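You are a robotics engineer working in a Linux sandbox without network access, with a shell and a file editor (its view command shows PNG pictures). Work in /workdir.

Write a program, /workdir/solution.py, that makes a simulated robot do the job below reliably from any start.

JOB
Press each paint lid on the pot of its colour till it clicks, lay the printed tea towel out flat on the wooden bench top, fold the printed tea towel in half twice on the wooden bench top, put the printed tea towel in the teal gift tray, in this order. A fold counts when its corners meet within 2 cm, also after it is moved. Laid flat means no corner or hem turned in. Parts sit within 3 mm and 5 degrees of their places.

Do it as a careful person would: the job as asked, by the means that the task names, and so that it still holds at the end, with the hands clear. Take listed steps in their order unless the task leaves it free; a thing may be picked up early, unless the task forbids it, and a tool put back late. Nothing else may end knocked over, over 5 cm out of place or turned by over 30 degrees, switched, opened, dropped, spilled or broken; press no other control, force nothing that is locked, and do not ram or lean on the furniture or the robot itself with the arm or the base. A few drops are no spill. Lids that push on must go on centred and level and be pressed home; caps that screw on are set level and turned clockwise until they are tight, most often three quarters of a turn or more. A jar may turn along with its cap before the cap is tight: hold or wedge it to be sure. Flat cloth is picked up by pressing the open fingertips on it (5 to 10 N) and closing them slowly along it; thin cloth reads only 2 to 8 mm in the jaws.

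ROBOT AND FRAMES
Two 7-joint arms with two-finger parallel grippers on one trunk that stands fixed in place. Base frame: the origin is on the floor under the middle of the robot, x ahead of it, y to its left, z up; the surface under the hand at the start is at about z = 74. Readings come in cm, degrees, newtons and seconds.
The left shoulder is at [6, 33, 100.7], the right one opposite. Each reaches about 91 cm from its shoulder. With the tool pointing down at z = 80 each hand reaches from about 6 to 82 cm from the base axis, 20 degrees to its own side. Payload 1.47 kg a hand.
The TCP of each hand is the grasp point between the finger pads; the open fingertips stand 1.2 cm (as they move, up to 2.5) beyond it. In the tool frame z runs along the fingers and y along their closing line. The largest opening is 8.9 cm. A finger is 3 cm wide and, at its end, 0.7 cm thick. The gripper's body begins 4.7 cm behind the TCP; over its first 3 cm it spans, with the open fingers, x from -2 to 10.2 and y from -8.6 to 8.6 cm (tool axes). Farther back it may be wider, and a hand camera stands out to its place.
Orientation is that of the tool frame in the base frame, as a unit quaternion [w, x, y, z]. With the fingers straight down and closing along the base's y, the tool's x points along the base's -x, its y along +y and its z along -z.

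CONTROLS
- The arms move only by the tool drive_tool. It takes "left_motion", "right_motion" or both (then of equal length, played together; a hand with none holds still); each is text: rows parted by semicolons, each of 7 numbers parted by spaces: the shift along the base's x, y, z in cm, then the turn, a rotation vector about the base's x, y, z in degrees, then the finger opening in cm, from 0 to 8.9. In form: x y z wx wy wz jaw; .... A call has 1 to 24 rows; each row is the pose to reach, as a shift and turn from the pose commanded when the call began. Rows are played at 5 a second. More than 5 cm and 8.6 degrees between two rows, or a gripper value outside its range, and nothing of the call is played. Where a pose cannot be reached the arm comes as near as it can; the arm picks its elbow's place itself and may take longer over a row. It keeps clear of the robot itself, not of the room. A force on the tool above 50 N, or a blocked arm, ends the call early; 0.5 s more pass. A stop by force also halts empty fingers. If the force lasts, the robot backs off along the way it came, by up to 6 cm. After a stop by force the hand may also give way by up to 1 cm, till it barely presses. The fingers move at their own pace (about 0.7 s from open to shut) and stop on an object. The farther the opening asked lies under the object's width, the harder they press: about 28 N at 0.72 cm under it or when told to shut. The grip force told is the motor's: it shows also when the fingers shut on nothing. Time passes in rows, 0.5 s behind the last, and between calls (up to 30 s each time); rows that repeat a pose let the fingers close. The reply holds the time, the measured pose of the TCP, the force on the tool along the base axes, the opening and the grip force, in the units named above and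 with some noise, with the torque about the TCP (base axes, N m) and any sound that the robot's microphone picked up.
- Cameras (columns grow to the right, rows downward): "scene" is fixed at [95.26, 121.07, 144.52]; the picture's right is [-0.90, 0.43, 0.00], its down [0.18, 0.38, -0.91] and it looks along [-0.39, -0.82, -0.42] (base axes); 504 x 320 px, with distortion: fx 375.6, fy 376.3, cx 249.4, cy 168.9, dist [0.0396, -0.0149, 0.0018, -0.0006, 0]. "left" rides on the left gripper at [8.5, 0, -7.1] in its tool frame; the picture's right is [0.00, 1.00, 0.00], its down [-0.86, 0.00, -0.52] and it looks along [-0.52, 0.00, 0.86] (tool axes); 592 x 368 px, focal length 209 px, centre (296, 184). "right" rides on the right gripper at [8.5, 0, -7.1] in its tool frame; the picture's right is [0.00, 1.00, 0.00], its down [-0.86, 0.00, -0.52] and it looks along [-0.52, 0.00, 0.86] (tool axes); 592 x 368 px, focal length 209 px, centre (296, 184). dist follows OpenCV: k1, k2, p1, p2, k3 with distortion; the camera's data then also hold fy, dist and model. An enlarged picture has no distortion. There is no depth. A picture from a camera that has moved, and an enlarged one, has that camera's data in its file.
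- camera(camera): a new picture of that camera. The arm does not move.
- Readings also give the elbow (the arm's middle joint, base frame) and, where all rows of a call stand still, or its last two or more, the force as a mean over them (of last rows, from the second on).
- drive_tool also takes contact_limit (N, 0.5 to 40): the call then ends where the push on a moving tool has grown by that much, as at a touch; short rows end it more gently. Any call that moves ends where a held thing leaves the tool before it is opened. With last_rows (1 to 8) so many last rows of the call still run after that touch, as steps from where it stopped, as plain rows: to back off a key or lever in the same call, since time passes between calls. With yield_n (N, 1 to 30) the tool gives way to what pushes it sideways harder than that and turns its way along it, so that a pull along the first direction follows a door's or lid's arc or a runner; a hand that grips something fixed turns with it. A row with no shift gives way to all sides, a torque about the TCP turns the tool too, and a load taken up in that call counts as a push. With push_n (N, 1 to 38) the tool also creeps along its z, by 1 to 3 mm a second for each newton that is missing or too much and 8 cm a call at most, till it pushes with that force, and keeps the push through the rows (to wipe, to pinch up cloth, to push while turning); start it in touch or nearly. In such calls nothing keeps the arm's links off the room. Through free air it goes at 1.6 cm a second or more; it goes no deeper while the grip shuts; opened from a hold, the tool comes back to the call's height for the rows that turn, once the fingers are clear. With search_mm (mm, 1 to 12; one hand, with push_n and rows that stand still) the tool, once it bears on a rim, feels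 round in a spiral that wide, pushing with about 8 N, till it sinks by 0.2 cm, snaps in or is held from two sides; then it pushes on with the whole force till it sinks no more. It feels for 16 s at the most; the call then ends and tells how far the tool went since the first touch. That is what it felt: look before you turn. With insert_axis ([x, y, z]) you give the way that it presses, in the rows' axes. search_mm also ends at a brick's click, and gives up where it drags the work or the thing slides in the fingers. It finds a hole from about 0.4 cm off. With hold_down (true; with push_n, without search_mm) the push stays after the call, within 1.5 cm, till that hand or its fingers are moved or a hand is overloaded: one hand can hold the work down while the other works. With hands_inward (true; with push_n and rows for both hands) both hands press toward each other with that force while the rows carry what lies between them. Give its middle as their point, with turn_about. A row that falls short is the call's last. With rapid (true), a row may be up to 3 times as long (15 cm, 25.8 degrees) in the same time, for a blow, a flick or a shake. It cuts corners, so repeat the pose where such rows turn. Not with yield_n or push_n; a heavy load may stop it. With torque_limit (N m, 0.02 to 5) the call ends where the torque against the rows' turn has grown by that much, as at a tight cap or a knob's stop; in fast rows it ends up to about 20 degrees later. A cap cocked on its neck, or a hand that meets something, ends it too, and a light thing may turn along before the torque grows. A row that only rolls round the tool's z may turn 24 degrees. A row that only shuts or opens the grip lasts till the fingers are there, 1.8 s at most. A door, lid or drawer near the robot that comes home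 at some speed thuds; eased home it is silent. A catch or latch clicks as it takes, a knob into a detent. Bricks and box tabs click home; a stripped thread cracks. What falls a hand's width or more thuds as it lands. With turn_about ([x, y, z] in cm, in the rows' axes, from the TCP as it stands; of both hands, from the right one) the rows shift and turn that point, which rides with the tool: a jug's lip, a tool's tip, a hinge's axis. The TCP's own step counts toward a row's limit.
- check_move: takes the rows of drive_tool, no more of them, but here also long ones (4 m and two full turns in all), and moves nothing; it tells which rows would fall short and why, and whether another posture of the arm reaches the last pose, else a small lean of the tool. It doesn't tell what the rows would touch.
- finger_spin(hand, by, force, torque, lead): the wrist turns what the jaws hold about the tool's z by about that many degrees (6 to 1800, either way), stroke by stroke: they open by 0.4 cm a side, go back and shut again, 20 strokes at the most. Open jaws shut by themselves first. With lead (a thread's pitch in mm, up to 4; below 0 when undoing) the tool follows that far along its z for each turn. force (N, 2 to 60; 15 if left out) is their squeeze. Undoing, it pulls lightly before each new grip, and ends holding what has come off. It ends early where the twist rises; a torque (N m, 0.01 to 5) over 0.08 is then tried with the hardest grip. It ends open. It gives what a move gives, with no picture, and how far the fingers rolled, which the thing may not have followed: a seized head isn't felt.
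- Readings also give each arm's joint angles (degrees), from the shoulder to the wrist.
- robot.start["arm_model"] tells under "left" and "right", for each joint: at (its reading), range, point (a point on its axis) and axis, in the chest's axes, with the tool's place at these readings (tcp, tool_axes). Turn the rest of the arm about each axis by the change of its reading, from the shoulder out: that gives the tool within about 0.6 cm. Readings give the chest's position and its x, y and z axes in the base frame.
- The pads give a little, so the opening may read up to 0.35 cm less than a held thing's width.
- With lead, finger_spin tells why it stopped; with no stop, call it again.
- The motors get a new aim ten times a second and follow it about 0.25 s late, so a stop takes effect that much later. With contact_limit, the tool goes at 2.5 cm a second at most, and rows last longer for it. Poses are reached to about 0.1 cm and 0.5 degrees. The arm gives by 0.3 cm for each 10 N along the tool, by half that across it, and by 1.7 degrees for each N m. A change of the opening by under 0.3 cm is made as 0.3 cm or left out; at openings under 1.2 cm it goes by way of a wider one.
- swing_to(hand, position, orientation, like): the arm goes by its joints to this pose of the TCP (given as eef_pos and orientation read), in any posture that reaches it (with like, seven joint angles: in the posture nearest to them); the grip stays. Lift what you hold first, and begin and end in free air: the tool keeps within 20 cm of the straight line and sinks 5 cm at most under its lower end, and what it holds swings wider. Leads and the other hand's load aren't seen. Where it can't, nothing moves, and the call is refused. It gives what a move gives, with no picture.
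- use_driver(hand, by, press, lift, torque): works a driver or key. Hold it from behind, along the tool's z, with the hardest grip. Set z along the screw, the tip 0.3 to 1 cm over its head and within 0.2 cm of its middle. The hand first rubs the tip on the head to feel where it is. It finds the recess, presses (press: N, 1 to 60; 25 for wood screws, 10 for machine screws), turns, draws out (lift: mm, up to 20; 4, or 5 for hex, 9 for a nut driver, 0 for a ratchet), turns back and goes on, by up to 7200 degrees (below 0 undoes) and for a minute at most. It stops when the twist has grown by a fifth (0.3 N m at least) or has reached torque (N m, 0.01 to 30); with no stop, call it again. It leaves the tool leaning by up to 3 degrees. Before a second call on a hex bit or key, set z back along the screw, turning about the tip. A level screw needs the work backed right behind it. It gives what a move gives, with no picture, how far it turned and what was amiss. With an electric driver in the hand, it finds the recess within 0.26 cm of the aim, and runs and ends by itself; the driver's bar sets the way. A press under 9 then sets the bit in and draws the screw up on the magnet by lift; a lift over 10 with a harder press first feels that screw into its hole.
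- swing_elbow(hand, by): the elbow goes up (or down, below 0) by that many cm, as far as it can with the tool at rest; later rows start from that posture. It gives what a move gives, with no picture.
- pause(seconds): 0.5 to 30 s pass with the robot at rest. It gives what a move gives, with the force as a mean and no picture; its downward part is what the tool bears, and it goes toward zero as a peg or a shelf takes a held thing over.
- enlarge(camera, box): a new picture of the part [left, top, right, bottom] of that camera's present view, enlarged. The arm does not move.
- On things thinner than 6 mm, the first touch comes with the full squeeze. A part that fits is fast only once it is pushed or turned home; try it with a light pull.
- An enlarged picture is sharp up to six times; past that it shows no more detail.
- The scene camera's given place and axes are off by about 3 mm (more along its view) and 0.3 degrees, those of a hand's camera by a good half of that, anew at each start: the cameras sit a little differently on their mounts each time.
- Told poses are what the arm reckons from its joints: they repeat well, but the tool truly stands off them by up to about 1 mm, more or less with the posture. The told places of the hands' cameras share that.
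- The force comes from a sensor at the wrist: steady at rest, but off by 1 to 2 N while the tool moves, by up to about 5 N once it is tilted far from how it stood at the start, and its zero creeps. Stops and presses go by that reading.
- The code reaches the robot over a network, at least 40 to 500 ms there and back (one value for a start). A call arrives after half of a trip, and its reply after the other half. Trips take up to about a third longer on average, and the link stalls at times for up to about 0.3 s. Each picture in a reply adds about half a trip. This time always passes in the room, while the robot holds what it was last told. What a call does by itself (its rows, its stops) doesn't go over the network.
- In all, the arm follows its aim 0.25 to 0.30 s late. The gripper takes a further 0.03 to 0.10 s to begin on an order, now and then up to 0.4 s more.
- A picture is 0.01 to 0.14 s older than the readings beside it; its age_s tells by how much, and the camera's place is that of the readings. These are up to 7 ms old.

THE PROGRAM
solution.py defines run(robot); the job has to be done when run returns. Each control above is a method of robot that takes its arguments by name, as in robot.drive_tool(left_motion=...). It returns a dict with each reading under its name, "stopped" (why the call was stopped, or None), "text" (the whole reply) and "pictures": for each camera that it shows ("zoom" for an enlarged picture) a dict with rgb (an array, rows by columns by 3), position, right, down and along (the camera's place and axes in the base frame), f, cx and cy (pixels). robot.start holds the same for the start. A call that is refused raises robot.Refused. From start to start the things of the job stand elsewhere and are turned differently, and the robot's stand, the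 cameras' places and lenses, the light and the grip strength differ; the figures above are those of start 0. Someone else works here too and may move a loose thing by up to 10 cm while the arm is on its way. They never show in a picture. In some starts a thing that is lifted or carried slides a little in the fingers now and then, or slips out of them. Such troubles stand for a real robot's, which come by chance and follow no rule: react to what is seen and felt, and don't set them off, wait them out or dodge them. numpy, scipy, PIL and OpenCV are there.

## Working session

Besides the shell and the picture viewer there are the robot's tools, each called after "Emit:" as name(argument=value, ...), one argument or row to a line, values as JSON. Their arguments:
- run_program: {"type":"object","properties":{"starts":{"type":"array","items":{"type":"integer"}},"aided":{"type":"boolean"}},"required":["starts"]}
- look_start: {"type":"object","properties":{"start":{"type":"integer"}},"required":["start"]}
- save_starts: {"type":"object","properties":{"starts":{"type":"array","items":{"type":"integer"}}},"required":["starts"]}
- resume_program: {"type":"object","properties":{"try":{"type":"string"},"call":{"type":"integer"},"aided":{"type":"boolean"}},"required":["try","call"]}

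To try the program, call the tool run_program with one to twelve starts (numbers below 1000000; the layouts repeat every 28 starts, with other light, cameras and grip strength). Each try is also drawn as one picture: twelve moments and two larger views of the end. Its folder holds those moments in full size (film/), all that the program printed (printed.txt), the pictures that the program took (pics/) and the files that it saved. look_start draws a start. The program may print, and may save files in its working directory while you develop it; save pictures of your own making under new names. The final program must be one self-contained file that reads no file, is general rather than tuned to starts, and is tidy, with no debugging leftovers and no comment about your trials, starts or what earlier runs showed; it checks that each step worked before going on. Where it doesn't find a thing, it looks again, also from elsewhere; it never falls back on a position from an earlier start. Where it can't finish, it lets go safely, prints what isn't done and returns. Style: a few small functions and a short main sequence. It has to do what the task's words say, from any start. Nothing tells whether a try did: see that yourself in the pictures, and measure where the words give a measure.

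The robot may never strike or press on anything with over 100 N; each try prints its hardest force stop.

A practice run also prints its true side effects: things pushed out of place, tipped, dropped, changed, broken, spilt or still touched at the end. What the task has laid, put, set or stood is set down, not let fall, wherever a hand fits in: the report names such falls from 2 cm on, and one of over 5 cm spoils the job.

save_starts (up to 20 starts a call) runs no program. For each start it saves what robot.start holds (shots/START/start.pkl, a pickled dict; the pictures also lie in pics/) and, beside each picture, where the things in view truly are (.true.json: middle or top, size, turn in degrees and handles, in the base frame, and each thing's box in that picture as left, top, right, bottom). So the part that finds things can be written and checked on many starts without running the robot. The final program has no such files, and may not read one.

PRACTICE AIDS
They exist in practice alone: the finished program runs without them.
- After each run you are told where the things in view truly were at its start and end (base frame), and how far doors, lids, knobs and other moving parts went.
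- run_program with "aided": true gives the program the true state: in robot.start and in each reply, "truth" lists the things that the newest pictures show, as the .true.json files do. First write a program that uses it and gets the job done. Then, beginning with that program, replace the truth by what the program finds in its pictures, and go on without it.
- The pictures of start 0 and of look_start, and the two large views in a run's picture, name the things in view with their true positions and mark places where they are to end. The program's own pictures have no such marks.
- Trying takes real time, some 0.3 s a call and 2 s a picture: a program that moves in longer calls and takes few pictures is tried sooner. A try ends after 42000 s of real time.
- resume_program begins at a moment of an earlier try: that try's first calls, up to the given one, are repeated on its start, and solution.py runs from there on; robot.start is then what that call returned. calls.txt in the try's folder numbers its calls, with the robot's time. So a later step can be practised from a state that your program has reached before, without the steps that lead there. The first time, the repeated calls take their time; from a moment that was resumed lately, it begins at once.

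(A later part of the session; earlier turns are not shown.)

```bash
cd /workdir; ls; ls src tools; wc -l src/*
```

```text
pics
runs
shots
solution.py
src
src_012
src_013
src_019
src_021
src_022
src_025
src_027
src_028
src_029
src_030
src_034
src_037
src_038
src_039
src_040
src_041
start0
tmp
tools
src:
base.py
cloth.py
clothsee.py
dev.py
devcloth.py
dry.py
e1.py
e10.py
e11.py
e12.py
e13.py
e14.py
e15.py
e16.py
e17.py
e18.py
e19.py
e2.py
e20.py
e21.py
e3.py
e4.py
e5.py
e6.py
e7.py
e8.py
e9.py
geom.py
lids.py
lidsee.py

tools:
c1.py
common.py
cs.py
err.py
f2.py
f3.py
fake.py
fs.py
g1.py
g3.py
ik.py
im.py
lg.sh
lidsum.py
mk.sh
mont.py
mv.py
ov2.py
pl.py
pv.py
seq.py
seq.sh
stage.py
summ.py
zm.py
   210 src/base.py
   631 src/cloth.py
   130 src/clothsee.py
    61 src/dev.py
    38 src/devcloth.py
    94 src/dry.py
    17 src/e1.py
    57 src/e10.py
   115 src/e11.py
   114 src/e12.py
   119 src/e13.py
   152 src/e14.py
   121 src/e15.py
    10 src/e16.py
    19 src/e17.py
    35 src/e18.py
     9 src/e19.py
    18 src/e2.py
   114 src/e20.py
    12 src/e21.py
   132 src/e3.py
   167 src/e4.py
   107 src/e5.py
    22 src/e6.py
    26 src/e7.py
   289 src/e8.py
    24 src/e9.py
    66 src/geom.py
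   163 src/lids.py
    92 src/lidsee.py
  3164 total
```

```bash
cd /workdir; cat src/cloth.py
```

```text
X, Y = np.eye(2)
FACING = {"left": 270.0, "right": 90.0}
CROSSWISE = {"left": 180.0, "right": 90.0}
BITES, GAP, HEM, INSET, LAYER = (3.0, 3.4, 3.8), 1.2, 2.1, 1.5, 0.13
LET_FALL = (1.3, 0, 0), (2, 0, 0), (2.7, 0, 0.1), (3.4, 0, 0.3), (3.4, 0, 0.8), (3.4, 0, 2), (3.4, 0, 3.2)
PAT_DOWN = (1.3, 0, 0), (2.3, 0, 0.5), (3.4, 0, 0.9), (3.4, 0, 0.9), (2.4, 1, 0.8), (1.4, 2, 0.2), (1.4, 2, 0), (1.4, 2, 1), (1.4, 2, 5.5)
UNROLL = (1.3, 0, 0), (2.3, 0, 0), (3.4, 0, 0), (3.4, 0.8, 0), (2.6, 1.6, 0), (1.8, 2.4, 0), (1.4, 3, 0), (1.4, 3, 1), (1.4, 3, 5.5)
LEAVE = (1.3, 0, 0), (2, 0, 0.3), (2, 0, 1.5), (2, 0, 3.2)
Bite = collections.namedtuple("Bite", "xy out yaw")
Edge = collections.namedtuple("Edge", "way side layers left right")
Grip = collections.namedtuple("Grip", "yaw inset depth skew", defaults=(3.0, 0))
LOOSE_EDGES = [Edge(way, -1, 1, Grip(270, inset), Grip(yaw, 2.5)) for way, yaw in ((90, 90), (22, 270)) for inset in (2.5, 4.5)]
SINGLE_EDGE = Edge(90, -1, 1, Grip(270, 1.9), Grip(90, 1.9))
DOUBLE_EDGE = Edge(0, -1, 2, Grip(270, 2.8, 2.0, 90), Grip(270, 2.8, 2.0, 90))
SPINE = Edge(0, -1, 4, Grip(270, 3.0, 2.8), Grip(270, 3.0, 2.8))


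def way_of(ends):
    """The way from an edge's right end, which is given last, to its left one."""
    return unit(ends[0] - ends[1])


def raised(p, by):
    return p + vec(0, 0, by, 0, 0, 0)


def level_reach(hand, p, limit=63.8):
    """The pose, leaning as far as it takes to reach it, but so that both fingertips stay on one level."""
    way = toward(p[3]) * np.sign(toward(p[3]) @ (p[:2] - SHOULDER[hand][:2]))
    p = p.copy()
    for _ in range(15):
        if stretch(hand, p) > limit and way @ unit(p[:2] - SHOULDER[hand][:2]) > 0.3:
            p += vec(0, 0, 0.04, 0, *(2 * way))
    return reachable(hand, p, limit + 0.4)


def levelled(poses, limit=63.8):
    """The poses within reach; a right hand that stands before the left one leans along with it, so that the wrists keep apart."""
    leaning = {h: level_reach(h, p, limit) for h, p in poses.items()}
    if len(poses) == 2 and poses["left"][0] > poses["right"][0] + 8:
        leaning["right"] = level_reach("right", poses["right"] + leaning["left"] - poses["left"], limit)
    return leaning


def abreast(middle, height, span, yaws=FACING, across=Y):
    """Poses for both hands; across points from the right one to the left one."""
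    return {h: reachable(h, pose(middle + SIDE[h] * across * span / 2, TOP + height, yaws[h] + heading(across) - 90)) for h in HANDS}


def over(hand, xy, height, yaw=180.0):
    return {hand: reachable(hand, pose(xy, TOP + height, yaw))}


def apart(bot):
    return norm(bot.pose("left")[:3] - bot.pose("right")[:3])


def carry(bot, *stations, **options):
    """Takes the hands through the stations and makes sure that they got there."""
    stopped = bot.follow({h: [s[h] for s in stations] for h in stations[0]}, **options)["stopped"]
    if stopped or bot.misses(stations[-1]):
        raise Setback(stopped or "a hand fell short")


class Bench:
    """The bench's near edge, the tray, and the middle of the free lane to the right of it."""

    def __init__(self, bot):
        self.bot = bot
        for xy in ((48, 25), (40, 40), (55, 30), (45, 15)):
            self.post = over("left", xy, 42)
            carry(bot, self.post, jaw=OPEN)
            pic = bot.look("left")
            if self.find_tray(pic):
                break
        else:
            raise Setback("the tray is not to be seen")
        self.post = over("left", (48, max(25, self.tray[1] + 2)), 42)
        self.lane = np.clip(0, self.tray[1] - 45, self.tray[1] - 39)
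        scene = Scene(pic, TOP, ((10, self.lane - 5), (60, self.lane + 22)))
        self.edge = np.median(scene.xy[np.argmax(ndi.binary_opening(scene.wood, iterations=3) | scene.cloth, 0), 0, 0])
        self.area = vec(self.edge, self.lane - 27), vec(self.edge + 76, self.tray[1] + 24)

    def find_tray(self, *pics):
        """The tray is what shows teal both on the level of its rim and on that of its foot."""
        levels = [(Scene(pic, TOP), Scene(pic, TOP + TRAY_HEIGHT)) for pic in pics]
        teal = ndi.binary_opening(np.any([foot.teal & rim.teal for foot, rim in levels], 0), iterations=2)
        if not teal.any():
            return False
        middle, size, angle = cv2.minAreaRect(np.float32(levels[0][0].xy[largest(ndi.binary_dilation(teal, iterations=20), teal) & teal]))
        log("TRAYSEEN", vec(*middle), vec(*size), angle, TRUTH.get("towel tray", {}).get("top"), TRUTH.get("towel tray", {}).get("yaw"))
        if abs(np.sort(size) - TRAY_SIZE).max() > 2.5:
            return False
        self.tray, self.tray_way = vec(*middle), toward(nearest_turn(angle + 90 * (size[1] > size[0]), 90, 180))
        return True

    def free(self, xy, margin):
        """Whether these places keep that far from the bench's edge and the tray's walls."""
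        beyond_wall = (abs((xy - self.tray) @ np.array([right_of(self.tray_way), self.tray_way]).T) - TRAY_SIZE / 2).max(-1)
        return (abs(beyond_wall) > margin) & (xy > self.area[0] + margin - (2.5, 0)).all(-1)

    def has_room(self, bite, opening):
        middle, half = bite.xy + bite.out * opening / 2, toward(bite.yaw + 90) * (opening / 2 + 0.3)
        return self.free(np.linspace(middle - half, middle + half), 1.9).all()

    def see(self, hand, around=None, radius=9, height=0.2, plain=0.0):
        if around is None:
            return Scene(self.bot.look(hand), TOP + height, self.area)
        return Scene(self.bot.look(hand), TOP + height, (np.maximum(around - radius, self.area[0]), around + radius), 0.1 if radius < 15 else 0.2, plain)

    def overview(self):
        carry(self.bot, self.post | over("right", (self.edge + 27, self.lane - 6.5), 38, 90), jaw=OPEN)
        log("JOINTS", *[self.bot.state[h + "_joint angles"] for h in HANDS])
        for h in HANDS:
            self.bot.relax(h)
        self.find_tray(self.bot.look("left"))
        return self.see("right")

    def close_view(self, xy, yaw=180):
        carry(self.bot, over("left", self.bot.pose("left")[:2] + 12 * Y, 22, self.bot.pose("left")[3]))
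        carry(self.bot, self.post | over("right", xy, 22, yaw), jaw=OPEN)
        self.find_tray(self.bot.look("left"))
        scene = self.see("right", height=0.5)
        log("FOLDED", vec(*cv2.minAreaRect(np.float32(scene.points()))[1]), scene.area(), TW())
        return scene

    def ends_below(self, guesses, side, height, radius=9):
        """Each hand's close view of its end of an edge."""
        return np.array([self.see(h, guesses[i], radius, height, 0.01).ends(way_of(guesses), side)[i] for i, h in enumerate(HANDS)])


def above(bites, height):
    return levelled({h: pose(bite.xy, TOP + height, bite.yaw) for h, bite in bites.items()})


def finger_loads(bot, hand, unloaded, spread):
    """The sum of the forces on the two fingertips, and by how much the outer one bears more."""
    force, torque = np.split(bot.wrench(hand) - unloaded, 2)
    torque = 100 * torque - np.cross(TIP * pointing(bot.pose(hand)), force)
    return force[2], 2 * torque[:2] @ right_of(spread) / (spread @ spread)


def stroke(bot, bites, jaws, thickness, base, force, heights=(8, 3.5, 1.5), balanced=False):
    """One fingertip holds the cloth down at the bite, while the other one, farther out and that much lower, goes through these openings."""
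    def touching(h, jaw):
        height = bases[h] + drops[h] * (1 - min(jaw, 3) / 6)
        return pose(bites[h].xy + bites[h].out * jaw / 2, TOP + height, bites[h].yaw, -bites[h].out * np.degrees(drops[h] / max(jaw, 3)))

    def at(jaw):
        return {h: advance(touching(h, jaw) + leans[h], TIP - tip_length(jaw)) for h in bites}

    bases, drops = dict.fromkeys(bites, base + 0.05), dict.fromkeys(bites, thickness)
    hardest = {h: max((raised(touching(h, jaw), 2) for jaw in jaws), key=lambda p: stretch(h, p)) for h in bites}
    leans = {h: p - hardest[h] for h, p in levelled(hardest).items()}
    carry(bot, *({h: reachable(h, raised(p, z), 64.2) for h, p in at(jaws[0]).items()} for z in heights), jaw=jaws[0])
    unloaded, now = {h: bot.wrench(h) for h in bites}, at(jaws[0])
    carry(bot, now, step=0.4)
    for _ in range(6):
        loads = {h: finger_loads(bot, h, unloaded[h], bite.out * (jaws[0] + 0.7)) for h, bite in bites.items()}
        log("LOAD", *[vec(*loads[h], drops[h], bases[h]) for h in bites])
        if all(press > 0.6 * force - 2.7 and (not balanced or press - abs(excess - 1) > 0.55 * force) for press, excess in loads.values()):
            break
        for h, (press, excess) in loads.items():
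            tilt = 0.12 * np.clip((1 - excess) / press, -1, 1) if balanced and press > 3 else 0
            drops[h] += tilt
            bases[h] += np.clip((press - force) / 18, -force / 25, 0.6) - tilt / 2
        bot.play({h: [[*motion(now[h], p), jaws[0]]] for h, p in at(jaws[0]).items()})
        now = at(jaws[0])
    log("PRESS")
    if max(loads.values())[0] > 35:
        raise Setback("the fingers stand on something")
    bot.play({h: [[*motion(now[h], at(jaw)[h]), jaw] for jaw in jaws] for h in bites})


def pinch(bot, bench, bites, opening, thickness, base=0.0, force=7):
    """Ploughs the cloth up against the inner fingertip and lifts it. Returns whether the fingers hold any."""
    if not all(bench.has_room(bite, opening) for bite in bites.values()):
        raise Setback("no room for the fingers")
    stroke(bot, bites, (*np.arange(opening, 1.3, -0.5), 0), thickness, base, force)
    bot.follow({h: [p] for h, p in above(bites, 2.7 + thickness).items()}, step=1.5)
    return all(0.15 < bot.width(h) < 2.5 for h in bites)


def release(bot, outs, steps):
    """Opens outward only, so that the hem between the fingers falls that way; steps give opening, advance and rise."""
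    rows = {}
    for h, out in outs.items():
        way, back = rotation(bot.pose(h)).apply([[0, 1, 0], [0, 0, -1]])
        way, back = way * np.sign(way[:2] @ out), back if back[0] < 0 else vec(0, 0, 1)
        rows[h] = [[*(way * jaw / 2 + vec(*out, 0) * ahead + back * max(rise, -way[2] * jaw)), 0, 0, 0, jaw] for jaw, ahead, rise in steps]
    bot.play(rows)


def grip_spots(bench, scene, hand):
    points = scene.xy[ndi.distance_transform_edt(scene.cloth) * scene.cell > 2.6]
    return points[bench.free(points, 5.2) & (abs(norm(points - SHOULDER[hand][:2]) - 49) < 29) & (SIDE[hand] * (points[:, 1] - bench.lane) > -20)]


def take_anywhere(bot, bench, scene, hand, away_from):
    """Pinches the top layer as far from that point as the hand can."""
    spots = grip_spots(bench, scene, hand)
    if not len(spots):
        raise Setback("the towel is out of reach")
    spot = spots[np.argmax(norm(spots - away_from))]
    yaw = heading(spot - SHOULDER[hand][:2]) + 180
    if stretch(hand, pose(spot, TOP + 3)) < 63.8:
        yaw = nearest_turn(heading(spot - away_from) + 90, 180, 180)
    out = toward(nearest_turn(yaw + 90, heading(spot - scene.points().mean(0)), 180))
    for opening, *touch in ((4.0, 0, 0.3, 7), (6.0, 0.25, 0, 12)):
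        if pinch(bot, bench, {hand: Bite(spot - out * opening / 2, out, yaw)}, opening, *touch):
            return
    raise Setback("the fingers did not get the towel")


def take_corner(bot, bench, hand, corner, depth, yaw):
    bite = Bite(corner.xy + corner.short * INSET + corner.long * depth, -corner.long, nearest_turn(heading(corner.short), yaw, 180))
    held = bench.has_room(bite, depth + GAP) and pinch(bot, bench, {hand: bite}, depth + GAP, LAYER)
    zoom(bot, [hand], "corner")
    return held


def drop_end(bot, hand):
    carry(bot, over(hand, bot.pose(hand), 2.5, bot.pose(hand)[3]), step=3)
    bot.play({hand: [[0, 0, rise, 0, 0, 0, 3.5] for rise in (0, 3, 7)]})


def fetch(bot, bench):
    """The left hand brings the towel into the lane. Returns the right hand's view of it and where it was let go."""
    for offset in (8, -12, 24):
        carry(bot, over("left", bench.tray + (15, offset), 30, 270) | over("right", (bench.edge + 22, bench.lane - 32), 30, 90))
        scene = bench.see("left", height=2)
        if len(grip_spots(bench, scene, "left")):
            break
    take_anywhere(bot, bench, scene, "left", scene.points().mean(0) + (10, 10))
    end = vec(bench.edge + 50, bench.lane + 22)
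    carry(bot, over("left", bot.pose("left")[:2] - (4, 4), 36), over("left", (bench.edge + 5, bench.lane + 2), 46))
    carry(bot, over("left", end, 8), step=3.5)
    drop_end(bot, "left")
    carry(bot, bench.post | over("right", (bench.edge + 20, bench.lane + 3), 23, 90), jaw=OPEN)
    bot.relax("right")
    scene = bench.see("right")
    log("FETCHED", TW())
    return scene, end


def trail(bot, bench, scene, away_from):
    """The right hand drags the towel up over the bench's edge, so that a corner comes last. Returns how far it went."""
    start, end = vec(bench.edge - 5, min(bench.lane + 10, 0)), vec(bench.edge + 57, bench.lane - 13)
    take_anywhere(bot, bench, scene, "right", away_from)
    carry(bot, over("right", bot.pose("right"), 15), over("right", (bench.edge + 13, bench.lane), 50), over("right", start, 58))
    carry(bot, over("right", start, 44), over("right", (start + end) / 2, 20), over("right", end, 8), over("right", end - (17, 9), 17), step=4.2)
    bot.relax("right")
    return start, end


def take_tip(bot, bench, start, end):
    """The left hand takes the trailing corner, if that is far enough from the right one. Returns how far."""
    for depth in BITES:
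        carry(bot, over("left", start + (17, 0), 23, 270), jaw=OPEN)
        scene = bench.see("left", start + (17, -7), 22)
        if scene.area() < 10:
            return 0
        tip = scene.farthest(start - end)
        inward = unit(scene.points()[norm(scene.points() - tip) < 8].mean(0) - tip)
        seen = [c for c in scene.corners() if norm(c.xy - tip) < 4]
        log("TIP", depth, norm(tip - end), [(np.round(c.xy, 1).tolist(), round(c.flaw, 2)) for c in scene.corners(1)], bot.width("right"), DIST(bot.pose("right")), DIST(vec(*tip, TOP)))
        if norm(tip - end) < 42:
            return 0
        if take_corner(bot, bench, "left", seen[0] if seen else Corner(tip - right_of(inward) * INSET, inward, right_of(inward), 1), depth, 240):
            return norm(tip - end)
    return 0


def take_diagonal(bot, bench, scene):
    """Returns a span that the hands can spread to."""
    scene, end = (scene, scene.points().mean(0) + (-4, 4)) if len(grip_spots(bench, scene, "right")) else fetch(bot, bench)
    for _ in range(4):
        start, end = trail(bot, bench, scene, end)
        length = take_tip(bot, bench, start, end)
        if length:
            return min(length - 2.5, 44)
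        carry(bot, bench.post | over("right", end - (10, 0), 6), jaw={"left": OPEN})
        drop_end(bot, "right")
        scene = bench.overview()
    raise Setback("no two opposite corners found")


def lay_diagonal(bot, bench, span):
    """Laid down by its diagonal the towel shows its other corners. The right hand lets go."""
< truncated lines 292-346 >
...per + GAP

    def bites_for(self, middle, across, side):
        """Side is 1 or -1 for an edge that lies facing to the right or left of its way, and 0 for one that the towel hangs from."""
        bites, turn = {}, nearest_turn(heading(across), self.edge.way) - 90
        for h, grip in zip(HANDS, self.edge[-2:]):
            ways = np.array([side * right_of(across), SIDE[h] * across])
            out = toward(grip.skew) @ ways
            xy = middle + (-grip.depth, self.length / 2 - grip.inset) @ ways - out * self.deeper
            bites[h] = Bite(xy, out, grip.yaw + turn + side * SIDE[h] * grip.skew)
        return bites

    def poses(self, middle, across, side, height):
        return {h: reachable(h, pose(bite.xy, TOP + height, bite.yaw), 62.2) for h, bite in self.bites_for(middle, across, side).items()}

    def lifted(self, back, height, flat=1):
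        across = way_of(self.ends)
        return self.poses(self.ends.mean(0) - self.edge.side * right_of(across) * back, across, self.edge.side * flat, height)

    def possible(self, bench):
        return (way_of(self.ends) @ toward(self.edge.way) > 0.85 and 15.5 < norm(self.bites["left"].xy - self.bites["right"].xy) < SHORT
                and all(bench.has_room(bite, self.opening) and 22.5 < norm(bite.xy - SHOULDER[h][:2]) < 77 for h, bite in self.bites.items()))


def close_on(bot, bench, hold):
    """Returns whether all layers came up with the fingers."""
    thickness, force = {1: (LAYER, 7), 2: (0.21, 13), 4: (0.42, V.get('force', 15))}[hold.edge.layers]
    stroke(bot, hold.bites, (*np.arange(hold.opening, 1.3, -0.5), 0), thickness, 0, force, (5.5, 3, 1.5), hold.edge.layers > 1)
    far = np.argmax(hold.ends[:, 0])
    if hold.edge.layers > 1:
        zoom(bot, [HANDS[far]], "shut")
        log("SHUT", bot.pose(HANDS[far])[:3], TW())
    with contextlib.suppress(Setback):
        if hold.edge.layers == 1:
            carry(bot, above(hold.bites, 2.8), step=1.5)
            return min(map(bot.width, HANDS)) > 0.15
        if hold.edge.layers == 4:
            carry(bot, hold.lifted(0, 2.5), hold.lifted(0, 6.5), step=2)
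            return bot.width("left") > 0.29 and bot.width("right") > 0.15
        carry(bot, hold.lifted(0, 2.5), hold.lifted(7, 6.5, 0.45), step=2)
        behind = bench.see(HANDS[far], hold.ends[far], 12).cover(hold.ends[far] - 2 * X, 4)
        log("BEHIND", behind)
        return min(map(bot.width, HANDS)) > 0.15 and behind < 0.06
    return False


def take_edge(bot, bench, scene, edge):
    """Lifts all layers of the edge by its two ends."""
    hold = Hold(edge, scene.ends(scene.axis(toward(edge.way)), edge.side))
    for deeper in (0, 0.6, 1.2):
        carry(bot, above({h: bite._replace(xy=bite.xy + 2 * bite.out) for h, bite in hold.bites.items()}, 10), jaw=OPEN)
        hold = Hold(edge, bench.ends_below(hold.ends, edge.side, 0.4 if edge.layers == 1 else 1.1), deeper)
        log("ENDS", edge.layers, deeper, *hold.ends, TW())
        if not hold.possible(bench):
            raise Setback("the edge is out of shape")
        held = close_on(bot, bench, hold)
        zoom(bot, HANDS, "edge")
        log("HELD", held, *[bot.width(h) for h in HANDS], *[bot.pose(h)[:3] for h in HANDS], TW())
        if held:
            return hold
        carry(bot, hold.lifted(-0.3, 2), hold.lifted(-0.5, 0.3 + 0.1 * edge.layers), step=1.5)
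        release(bot, {h: bite.out for h, bite in hold.bites.items()}, LET_FALL)
    raise Setback("the fingers did not get the whole edge")


def set_down(bot, goal, out):
    carry(bot, *({h: p + vec(*(-back * out), rise, 0, 0, 0) for h, p in goal.items()} for back, rise in ((2, 3), (0, 1.2), (0, 0.4), (0, 0))), step=2.5)


def comb_out(bot, bench, yaws, span):
    """Hangs the towel in front of the bench, draws it up over the edge and lays it down at full length."""
    length, tail = LONG - HEM, vec(max(bench.edge + 4, 27), bench.lane)
    too_far = norm(tail + (LONG, span / 2) - SHOULDER["left"][:2]) - 80
    tail[1] += np.clip(too_far, 0, 2)
    way = toward(np.clip(1.5 * (too_far - 4), 0, 4.5))
    grip = span, yaws, -right_of(way)
    front, end = tail - way * (tail[0] - bench.edge + 5), tail + way * length
    carry(bot, abreast(front + (15, 2), 30, span - 1, {h: (bot.pose(h)[3] + yaws[h]) / 2 for h in HANDS}), abreast(front, LONG + 2, *grip))
    carry(bot, *(abreast(xy, z, *grip) for xy, z in ((front, LONG - 10), (front + 31 * way, 7), (end - 6 * way, 4))), step=3.8)
    set_down(bot, {h: p - vec(*(2.7 * way), 0, 0, 0, 0) for h, p in abreast(end + 2.7 * way, 0.85, *grip).items()}, way)
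    release(bot, dict.fromkeys(HANDS, way), PAT_DOWN)
    log("COMBED", tail, TW())


def loose_edge(bench, scene):
    """A short edge that the hands can take, with an end that the print shows to be a corner."""
    for edge in LOOSE_EDGES if scene.area() > 0.62 * LONG * SHORT else ():
        across = scene.axis(toward(edge.way))
        ends = scene.ends(across)
        known = any(norm(c.xy - end) < 3 and abs(c.short @ across) > 0.8 for c in scene.corners(0.6) for end in ends)
        if known and Hold(edge, ends).possible(bench):
            return edge


def spread(bot, bench, scene, edge):
    """Combs the towel out by this loose edge, or else by a short edge that is first found in the heap."""
    if edge:
        take_edge(bot, bench, scene, edge)
        yaws = {"left": edge.left.yaw, "right": edge.right.yaw}
        comb_out(bot, bench, yaws, pull_taut(bot, bench, yaws, SHORT - edge.left.inset - edge.right.inset)[0])
    else:
        take_ear(bot, bench, take_diagonal(bot, bench, scene))
        span, twist = pull_taut(bot, bench, CROSSWISE, SHORT - 2)
        comb_out(bot, bench, FACING | {"left": 90 if twist < 0 and span > 25 else 270}, span)


def flatten(bot, bench):
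    passes = 0
    for turn in range(14):
        scene = bench.overview()
        edge = passes < 3 and loose_edge(bench, scene)
        log("VIEW_flat", turn, scene.lies_flat(), edge and edge.way, scene.cloth.sum() * 0.04 / 1680, TW(), [(np.round(c.xy, 1).tolist(), round(c.flaw, 2)) for c in scene.corners(1)])
        if passes and scene.lies_flat() and Hold(SINGLE_EDGE, scene.ends(scene.axis(Y))).possible(bench):
            return scene
        LATE(bot)
        passes = passes + 1 if edge else 0
        try:
            spread(bot, bench, scene, edge)
        except Setback as trouble:
            log("SETBACK", trouble, [f.name for f in _tb.extract_tb(trouble.__traceback__)][1:])
            let_go(bot, bench)
            passes *= 3
    raise Setback("the towel does not lie flat")


def loosen(bot, hold, middle, across, side, steps):
    zoom(bot, HANDS, "down")
    log("DOWN", *[bot.pose(h)[:3] for h in HANDS], TW())
    release(bot, {h: bite.out for h, bite in hold.bites_for(middle, across, side).items()}, steps)
    zoom(bot, HANDS, "loose")
    log("LOOSE", TW())
    carry(bot, hold.poses(middle, across, side, 5), hold.poses(middle, across, side, 10))


def lay_edge(bot, hold, middle, across, side, height, steps):
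    set_down(bot, hold.poses(middle, across, side, height), side * right_of(across))
    loosen(bot, hold, middle, across, side, steps)


def turn_over(bot, bench, scene, edge, low, high, arc, level):
    """Lifts the edge toward the opposite one, whose middle is first drawn within these bounds. Returns the hold and the ends of the lower half."""
    ends = scene.ends(scene.axis(toward(edge.way)), -edge.side)
    across, hold = way_of(ends), take_edge(bot, bench, scene, edge)
    ends += ends.mean(0).clip(low, high) - ends.mean(0)
    carry(bot, *(hold.poses(ends.mean(0) - right_of(across) * back, across, side, height) for back, height, side in arc), step=2.8)
    ends = bench.ends_below(ends, 1, level, 8.5)
    log("TAILS", *ends, norm(ends[0] - ends[1]) - hold.length, TW())
    if abs(norm(ends[0] - ends[1]) - hold.length) > 3:
        raise Setback("the lower half is out of shape")
    return hold, ends


def fold_along(bot, bench, scene):
    """Turns the near half over onto the far one, and keeps up with it where it slides ahead."""
    arc = (29, 26, 0), (22, 20.5, 0), (14, 13, 0)
    hold, ends = turn_over(bot, bench, scene, SINGLE_EDGE, None, (max(bench.edge + 28, 55), bench.tray[1] - 40), arc, 0.4)
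    for back, height in ((6, 7), (2, 3.7), (0, 1.6), (0, V["low1"])):
        across, out = way_of(ends), right_of(way_of(ends))
        goal = ends + np.outer(V["beyond1"], out)
        middle, across = goal.mean(0) - V["aside1"] * across, way_of(goal)
        carry(bot, hold.poses(middle - back * out, across, 1, height), step=2.5)
        if 1 < height < 4:
            with contextlib.suppress(Setback):
                ahead = (bench.ends_below(ends, 1, 0.4, 6) - ends) @ out
                ends = ends + np.outer(ahead.clip(0, 2.5), out)
                log("SLID", back, ahead, TW())
    loosen(bot, hold, middle, across, 1, V["release1"])
    carry(bot, hold.poses(middle, across, 1, 10), jaw=OPEN)
    for h in HANDS:
        bot.look(h, (176, 85, 416, 234))
    log("CORNERS 0", *ends, TW())
    GROSS()
    return bench.close_view(middle - X * LONG / 4)


def fold_across(bot, bench, scene):
    """Turns the left half over onto the right one, crease on crease."""
    arc = (25, 13, 0), (16, 12, 0), (10, 9, 0.4), (6, 7, 0.7)
    hold, ends = turn_over(bot, bench, scene, V["double"], (0, min(-12, bench.tray[1] - 38)), None, arc, 1.1)
    across = way_of(ends)
    middle = ends[1] + across * (V["along2"] + hold.length / 2) + right_of(across) * V["beyond2"]
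    lay_edge(bot, hold, middle, across, 1, 0.88, V["release2"])
    return bench.close_view(middle + Y * SHORT / 4)


def sweep(bot, pin, start, end, level, force):
    """The right hand holds the layers down, while the left one strokes their slack out from start to end."""
    yaw = nearest_turn(heading(end - start) + 90, 270, 180)
    now = levelled({"left": pose(end, level + 2.5, yaw), "right": pose(pin, level + 2.5, yaw)})
    now["left"][:2] = start
    carry(bot, {h: reachable(h, raised(p, 5)) for h, p in now.items()}, now, jaw=0)
    unloaded, forces = {h: bot.force(h)[2] for h in HANDS}, {"left": force, "right": 11}
    rises = dict.fromkeys(HANDS, -1.85)
    for _ in range(7):
        bot.play({h: [[0, 0, rise * part, 0, 0, 0, 0] for part in ((0.6, 0.8, 1) if rise < -1 else (1,))] for h, rise in rises.items()})
        excess = {h: (bot.force(h)[2] - unloaded[h]) / forces[h] - 1 for h in HANDS}
        log("PINS", *[vec(bot.force(h)[2] - unloaded[h], bot.pose(h)[2] - level) for h in HANDS])
        if max(map(abs, excess.values())) < 0.3:
            break
        rises = {h: np.clip(excess[h] * forces[h] / 18, -0.3, 0.6) for h in HANDS}
    bot.play({"left": [[*shift, 0, 0, 0, 0, 0] for shift in np.linspace((0, 0), end - start, int(norm(end - start)) + 2)[1:]]})
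    carry(bot, {h: reachable(h, raised(bot.pose(h), 4)) for h in HANDS})
    zoom(bot, ["left"], "swept")
    log("SWEPT", TW())


def peer(bot, hand, corner, out):
    carry(bot, over(hand, corner + 3 * out, 12, nearest_turn(heading(-out), 180)), over(hand, corner + 3 * out, 6.5, nearest_turn(heading(-out), 180)), jaw=OPEN)
    bot.look(hand, (216, 150, 376, 250))
    log("PEER", TW())
    carry(bot, over(hand, corner, 14, bot.pose(hand)[3]))


def smooth(bot, bench, scene):
    ends = scene.ends(scene.axis(X), 1)
    along = way_of(ends)
    out = right_of(along)
    sweep(bot, ends[1] + 3.5 * along - 5 * out, ends[0] - 5 * along - 2.6 * out, ends[0] + 0.3 * along - 2.6 * out, TOP, V["sweep"])
    scene = bench.close_view(ends[0] - 3 * along - 9.5 * out, 270)
    log("JUDGE", TW())
    peer(bot, "right", scene.corner(along, out), unit(along + out))
    return scene


def put_in_tray(bot, bench, scene):
    """Lifts the folded towel by its last fold and draws it into the tray over the far wall."""
    hold, across = take_edge(bot, bench, scene, V["spine"]), bench.tray_way
    start, angle, far = hold.ends.mean(0), heading(way_of(hold.ends)), right_of(across)
    way = (0, 0, 11), (0, 0.05, 17), (0.1, 0.3, 21), (0.5, 0.7, 22), (1, 1, 22)
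    carry(bot, *(hold.poses(start + (bench.tray + 11.5 * far - start) * gone, toward(angle + (90 - angle) * turned), -1, z) for gone, turned, z in way), step=3.5)
    bot.look("scene"); log("HUNG", TW())
    descent = (11.5, 17.5), (6, 16), (1.5, 12.5), (-2.3, 8), (-5.3, 5.5)
    carry(bot, *(hold.poses(bench.tray + far * ahead - across, across, -1, z) for ahead, z in descent), step=2)
    lay_edge(bot, hold, bench.tray - 9.6 * far - across, across, -1, 1.1, LEAVE)


def let_go(bot, bench):
    """Lays down in the lane whatever the hands still hold, and lifts them clear."""
    for h in HANDS:
        bot.relax(h)
    holding = [h for h in HANDS if bot.jaw[h] == 0 and bot.width(h) > 0.08]
    if holding and max(bot.pose(h)[2] for h in holding) > TOP + 8:
        middle = np.mean([bot.pose(h)[:2] for h in HANDS], 0)
        spread = {h: (bot.pose(h)[:2] - middle) * min(1, 45 / apart(bot)) for h in HANDS}
        bot.follow({h: [reachable(h, pose(vec(bench.edge + ahead, bench.lane + 3) + spread[h], TOP + height, bot.pose(h)[3]))
                        for ahead, height in ((16, 42), (36, 25), (36, 5))] for h in HANDS})
    bot.fingers(HANDS, 4)
    for h in sorted(HANDS, key=lambda h: -bot.pose(h)[0]):
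        clear = raised(bot.pose(h), max(0, TOP + 14 - bot.pose(h)[2]))
        bot.go(h, *(reachable(h, clear + vec(0, SIDE[h] * aside, 0, 0, 0, 0)) for aside in (0, 10)))


V.update(double=DOUBLE_EDGE, spine=SPINE)


def pack_towel(bot, bench, scene=None):
    scene = scene or flatten(bot, bench)
    finish(bot, bench, fold_along(bot, bench, scene))


def tray_view(bot, bench):
    carry(bot, over("left", bench.tray + (5, 1), 22, 90) | over("right", (bench.edge + 20, bench.tray[1] - 40), 24), jaw=OPEN)
    scene = Scene(bot.look("left"), TOP + 0.9, (bench.tray - 18, bench.tray + 18), 0.1)
    log("END", TW())
    return scene


def smooth_in_tray(bot, bench):
    """Strokes the slack that the lift has left in the top layer out along the hems, one fingertip holding down behind the other."""
    carry(bot, over("right", bot.pose("right")[:2] - 8 * Y, 16, bot.pose("right")[3]))
    scene = tray_view(bot, bench)
    ends = scene.ends(scene.axis(bench.tray_way), -1)
    along, out = way_of(ends), right_of(way_of(ends))
    for pin in (1.5, 7.5):
        bite = Bite(ends[0] - 3 * along + pin * out, out, heading(along))
        if bench.has_room(bite, 8.5):
            stroke(bot, {"left": bite}, np.arange(3.5, 8.6, 0.5), 0, 0.9, V["inch"], (6, 3, 1.5), True)
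            bot.play({"left": [[0, 0, rise, 0, 0, 0, OPEN] for rise in (1, 4)]})
            bot.look("left"); log("INCHED", TW())
    scene = tray_view(bot, bench)
    peer(bot, "left", scene.corner(along, out), unit(along + out))


def finish(bot, bench, scene):
    put_in_tray(bot, bench, smooth(bot, bench, fold_across(bot, bench, scene)))
    smooth_in_tray(bot, bench)
```

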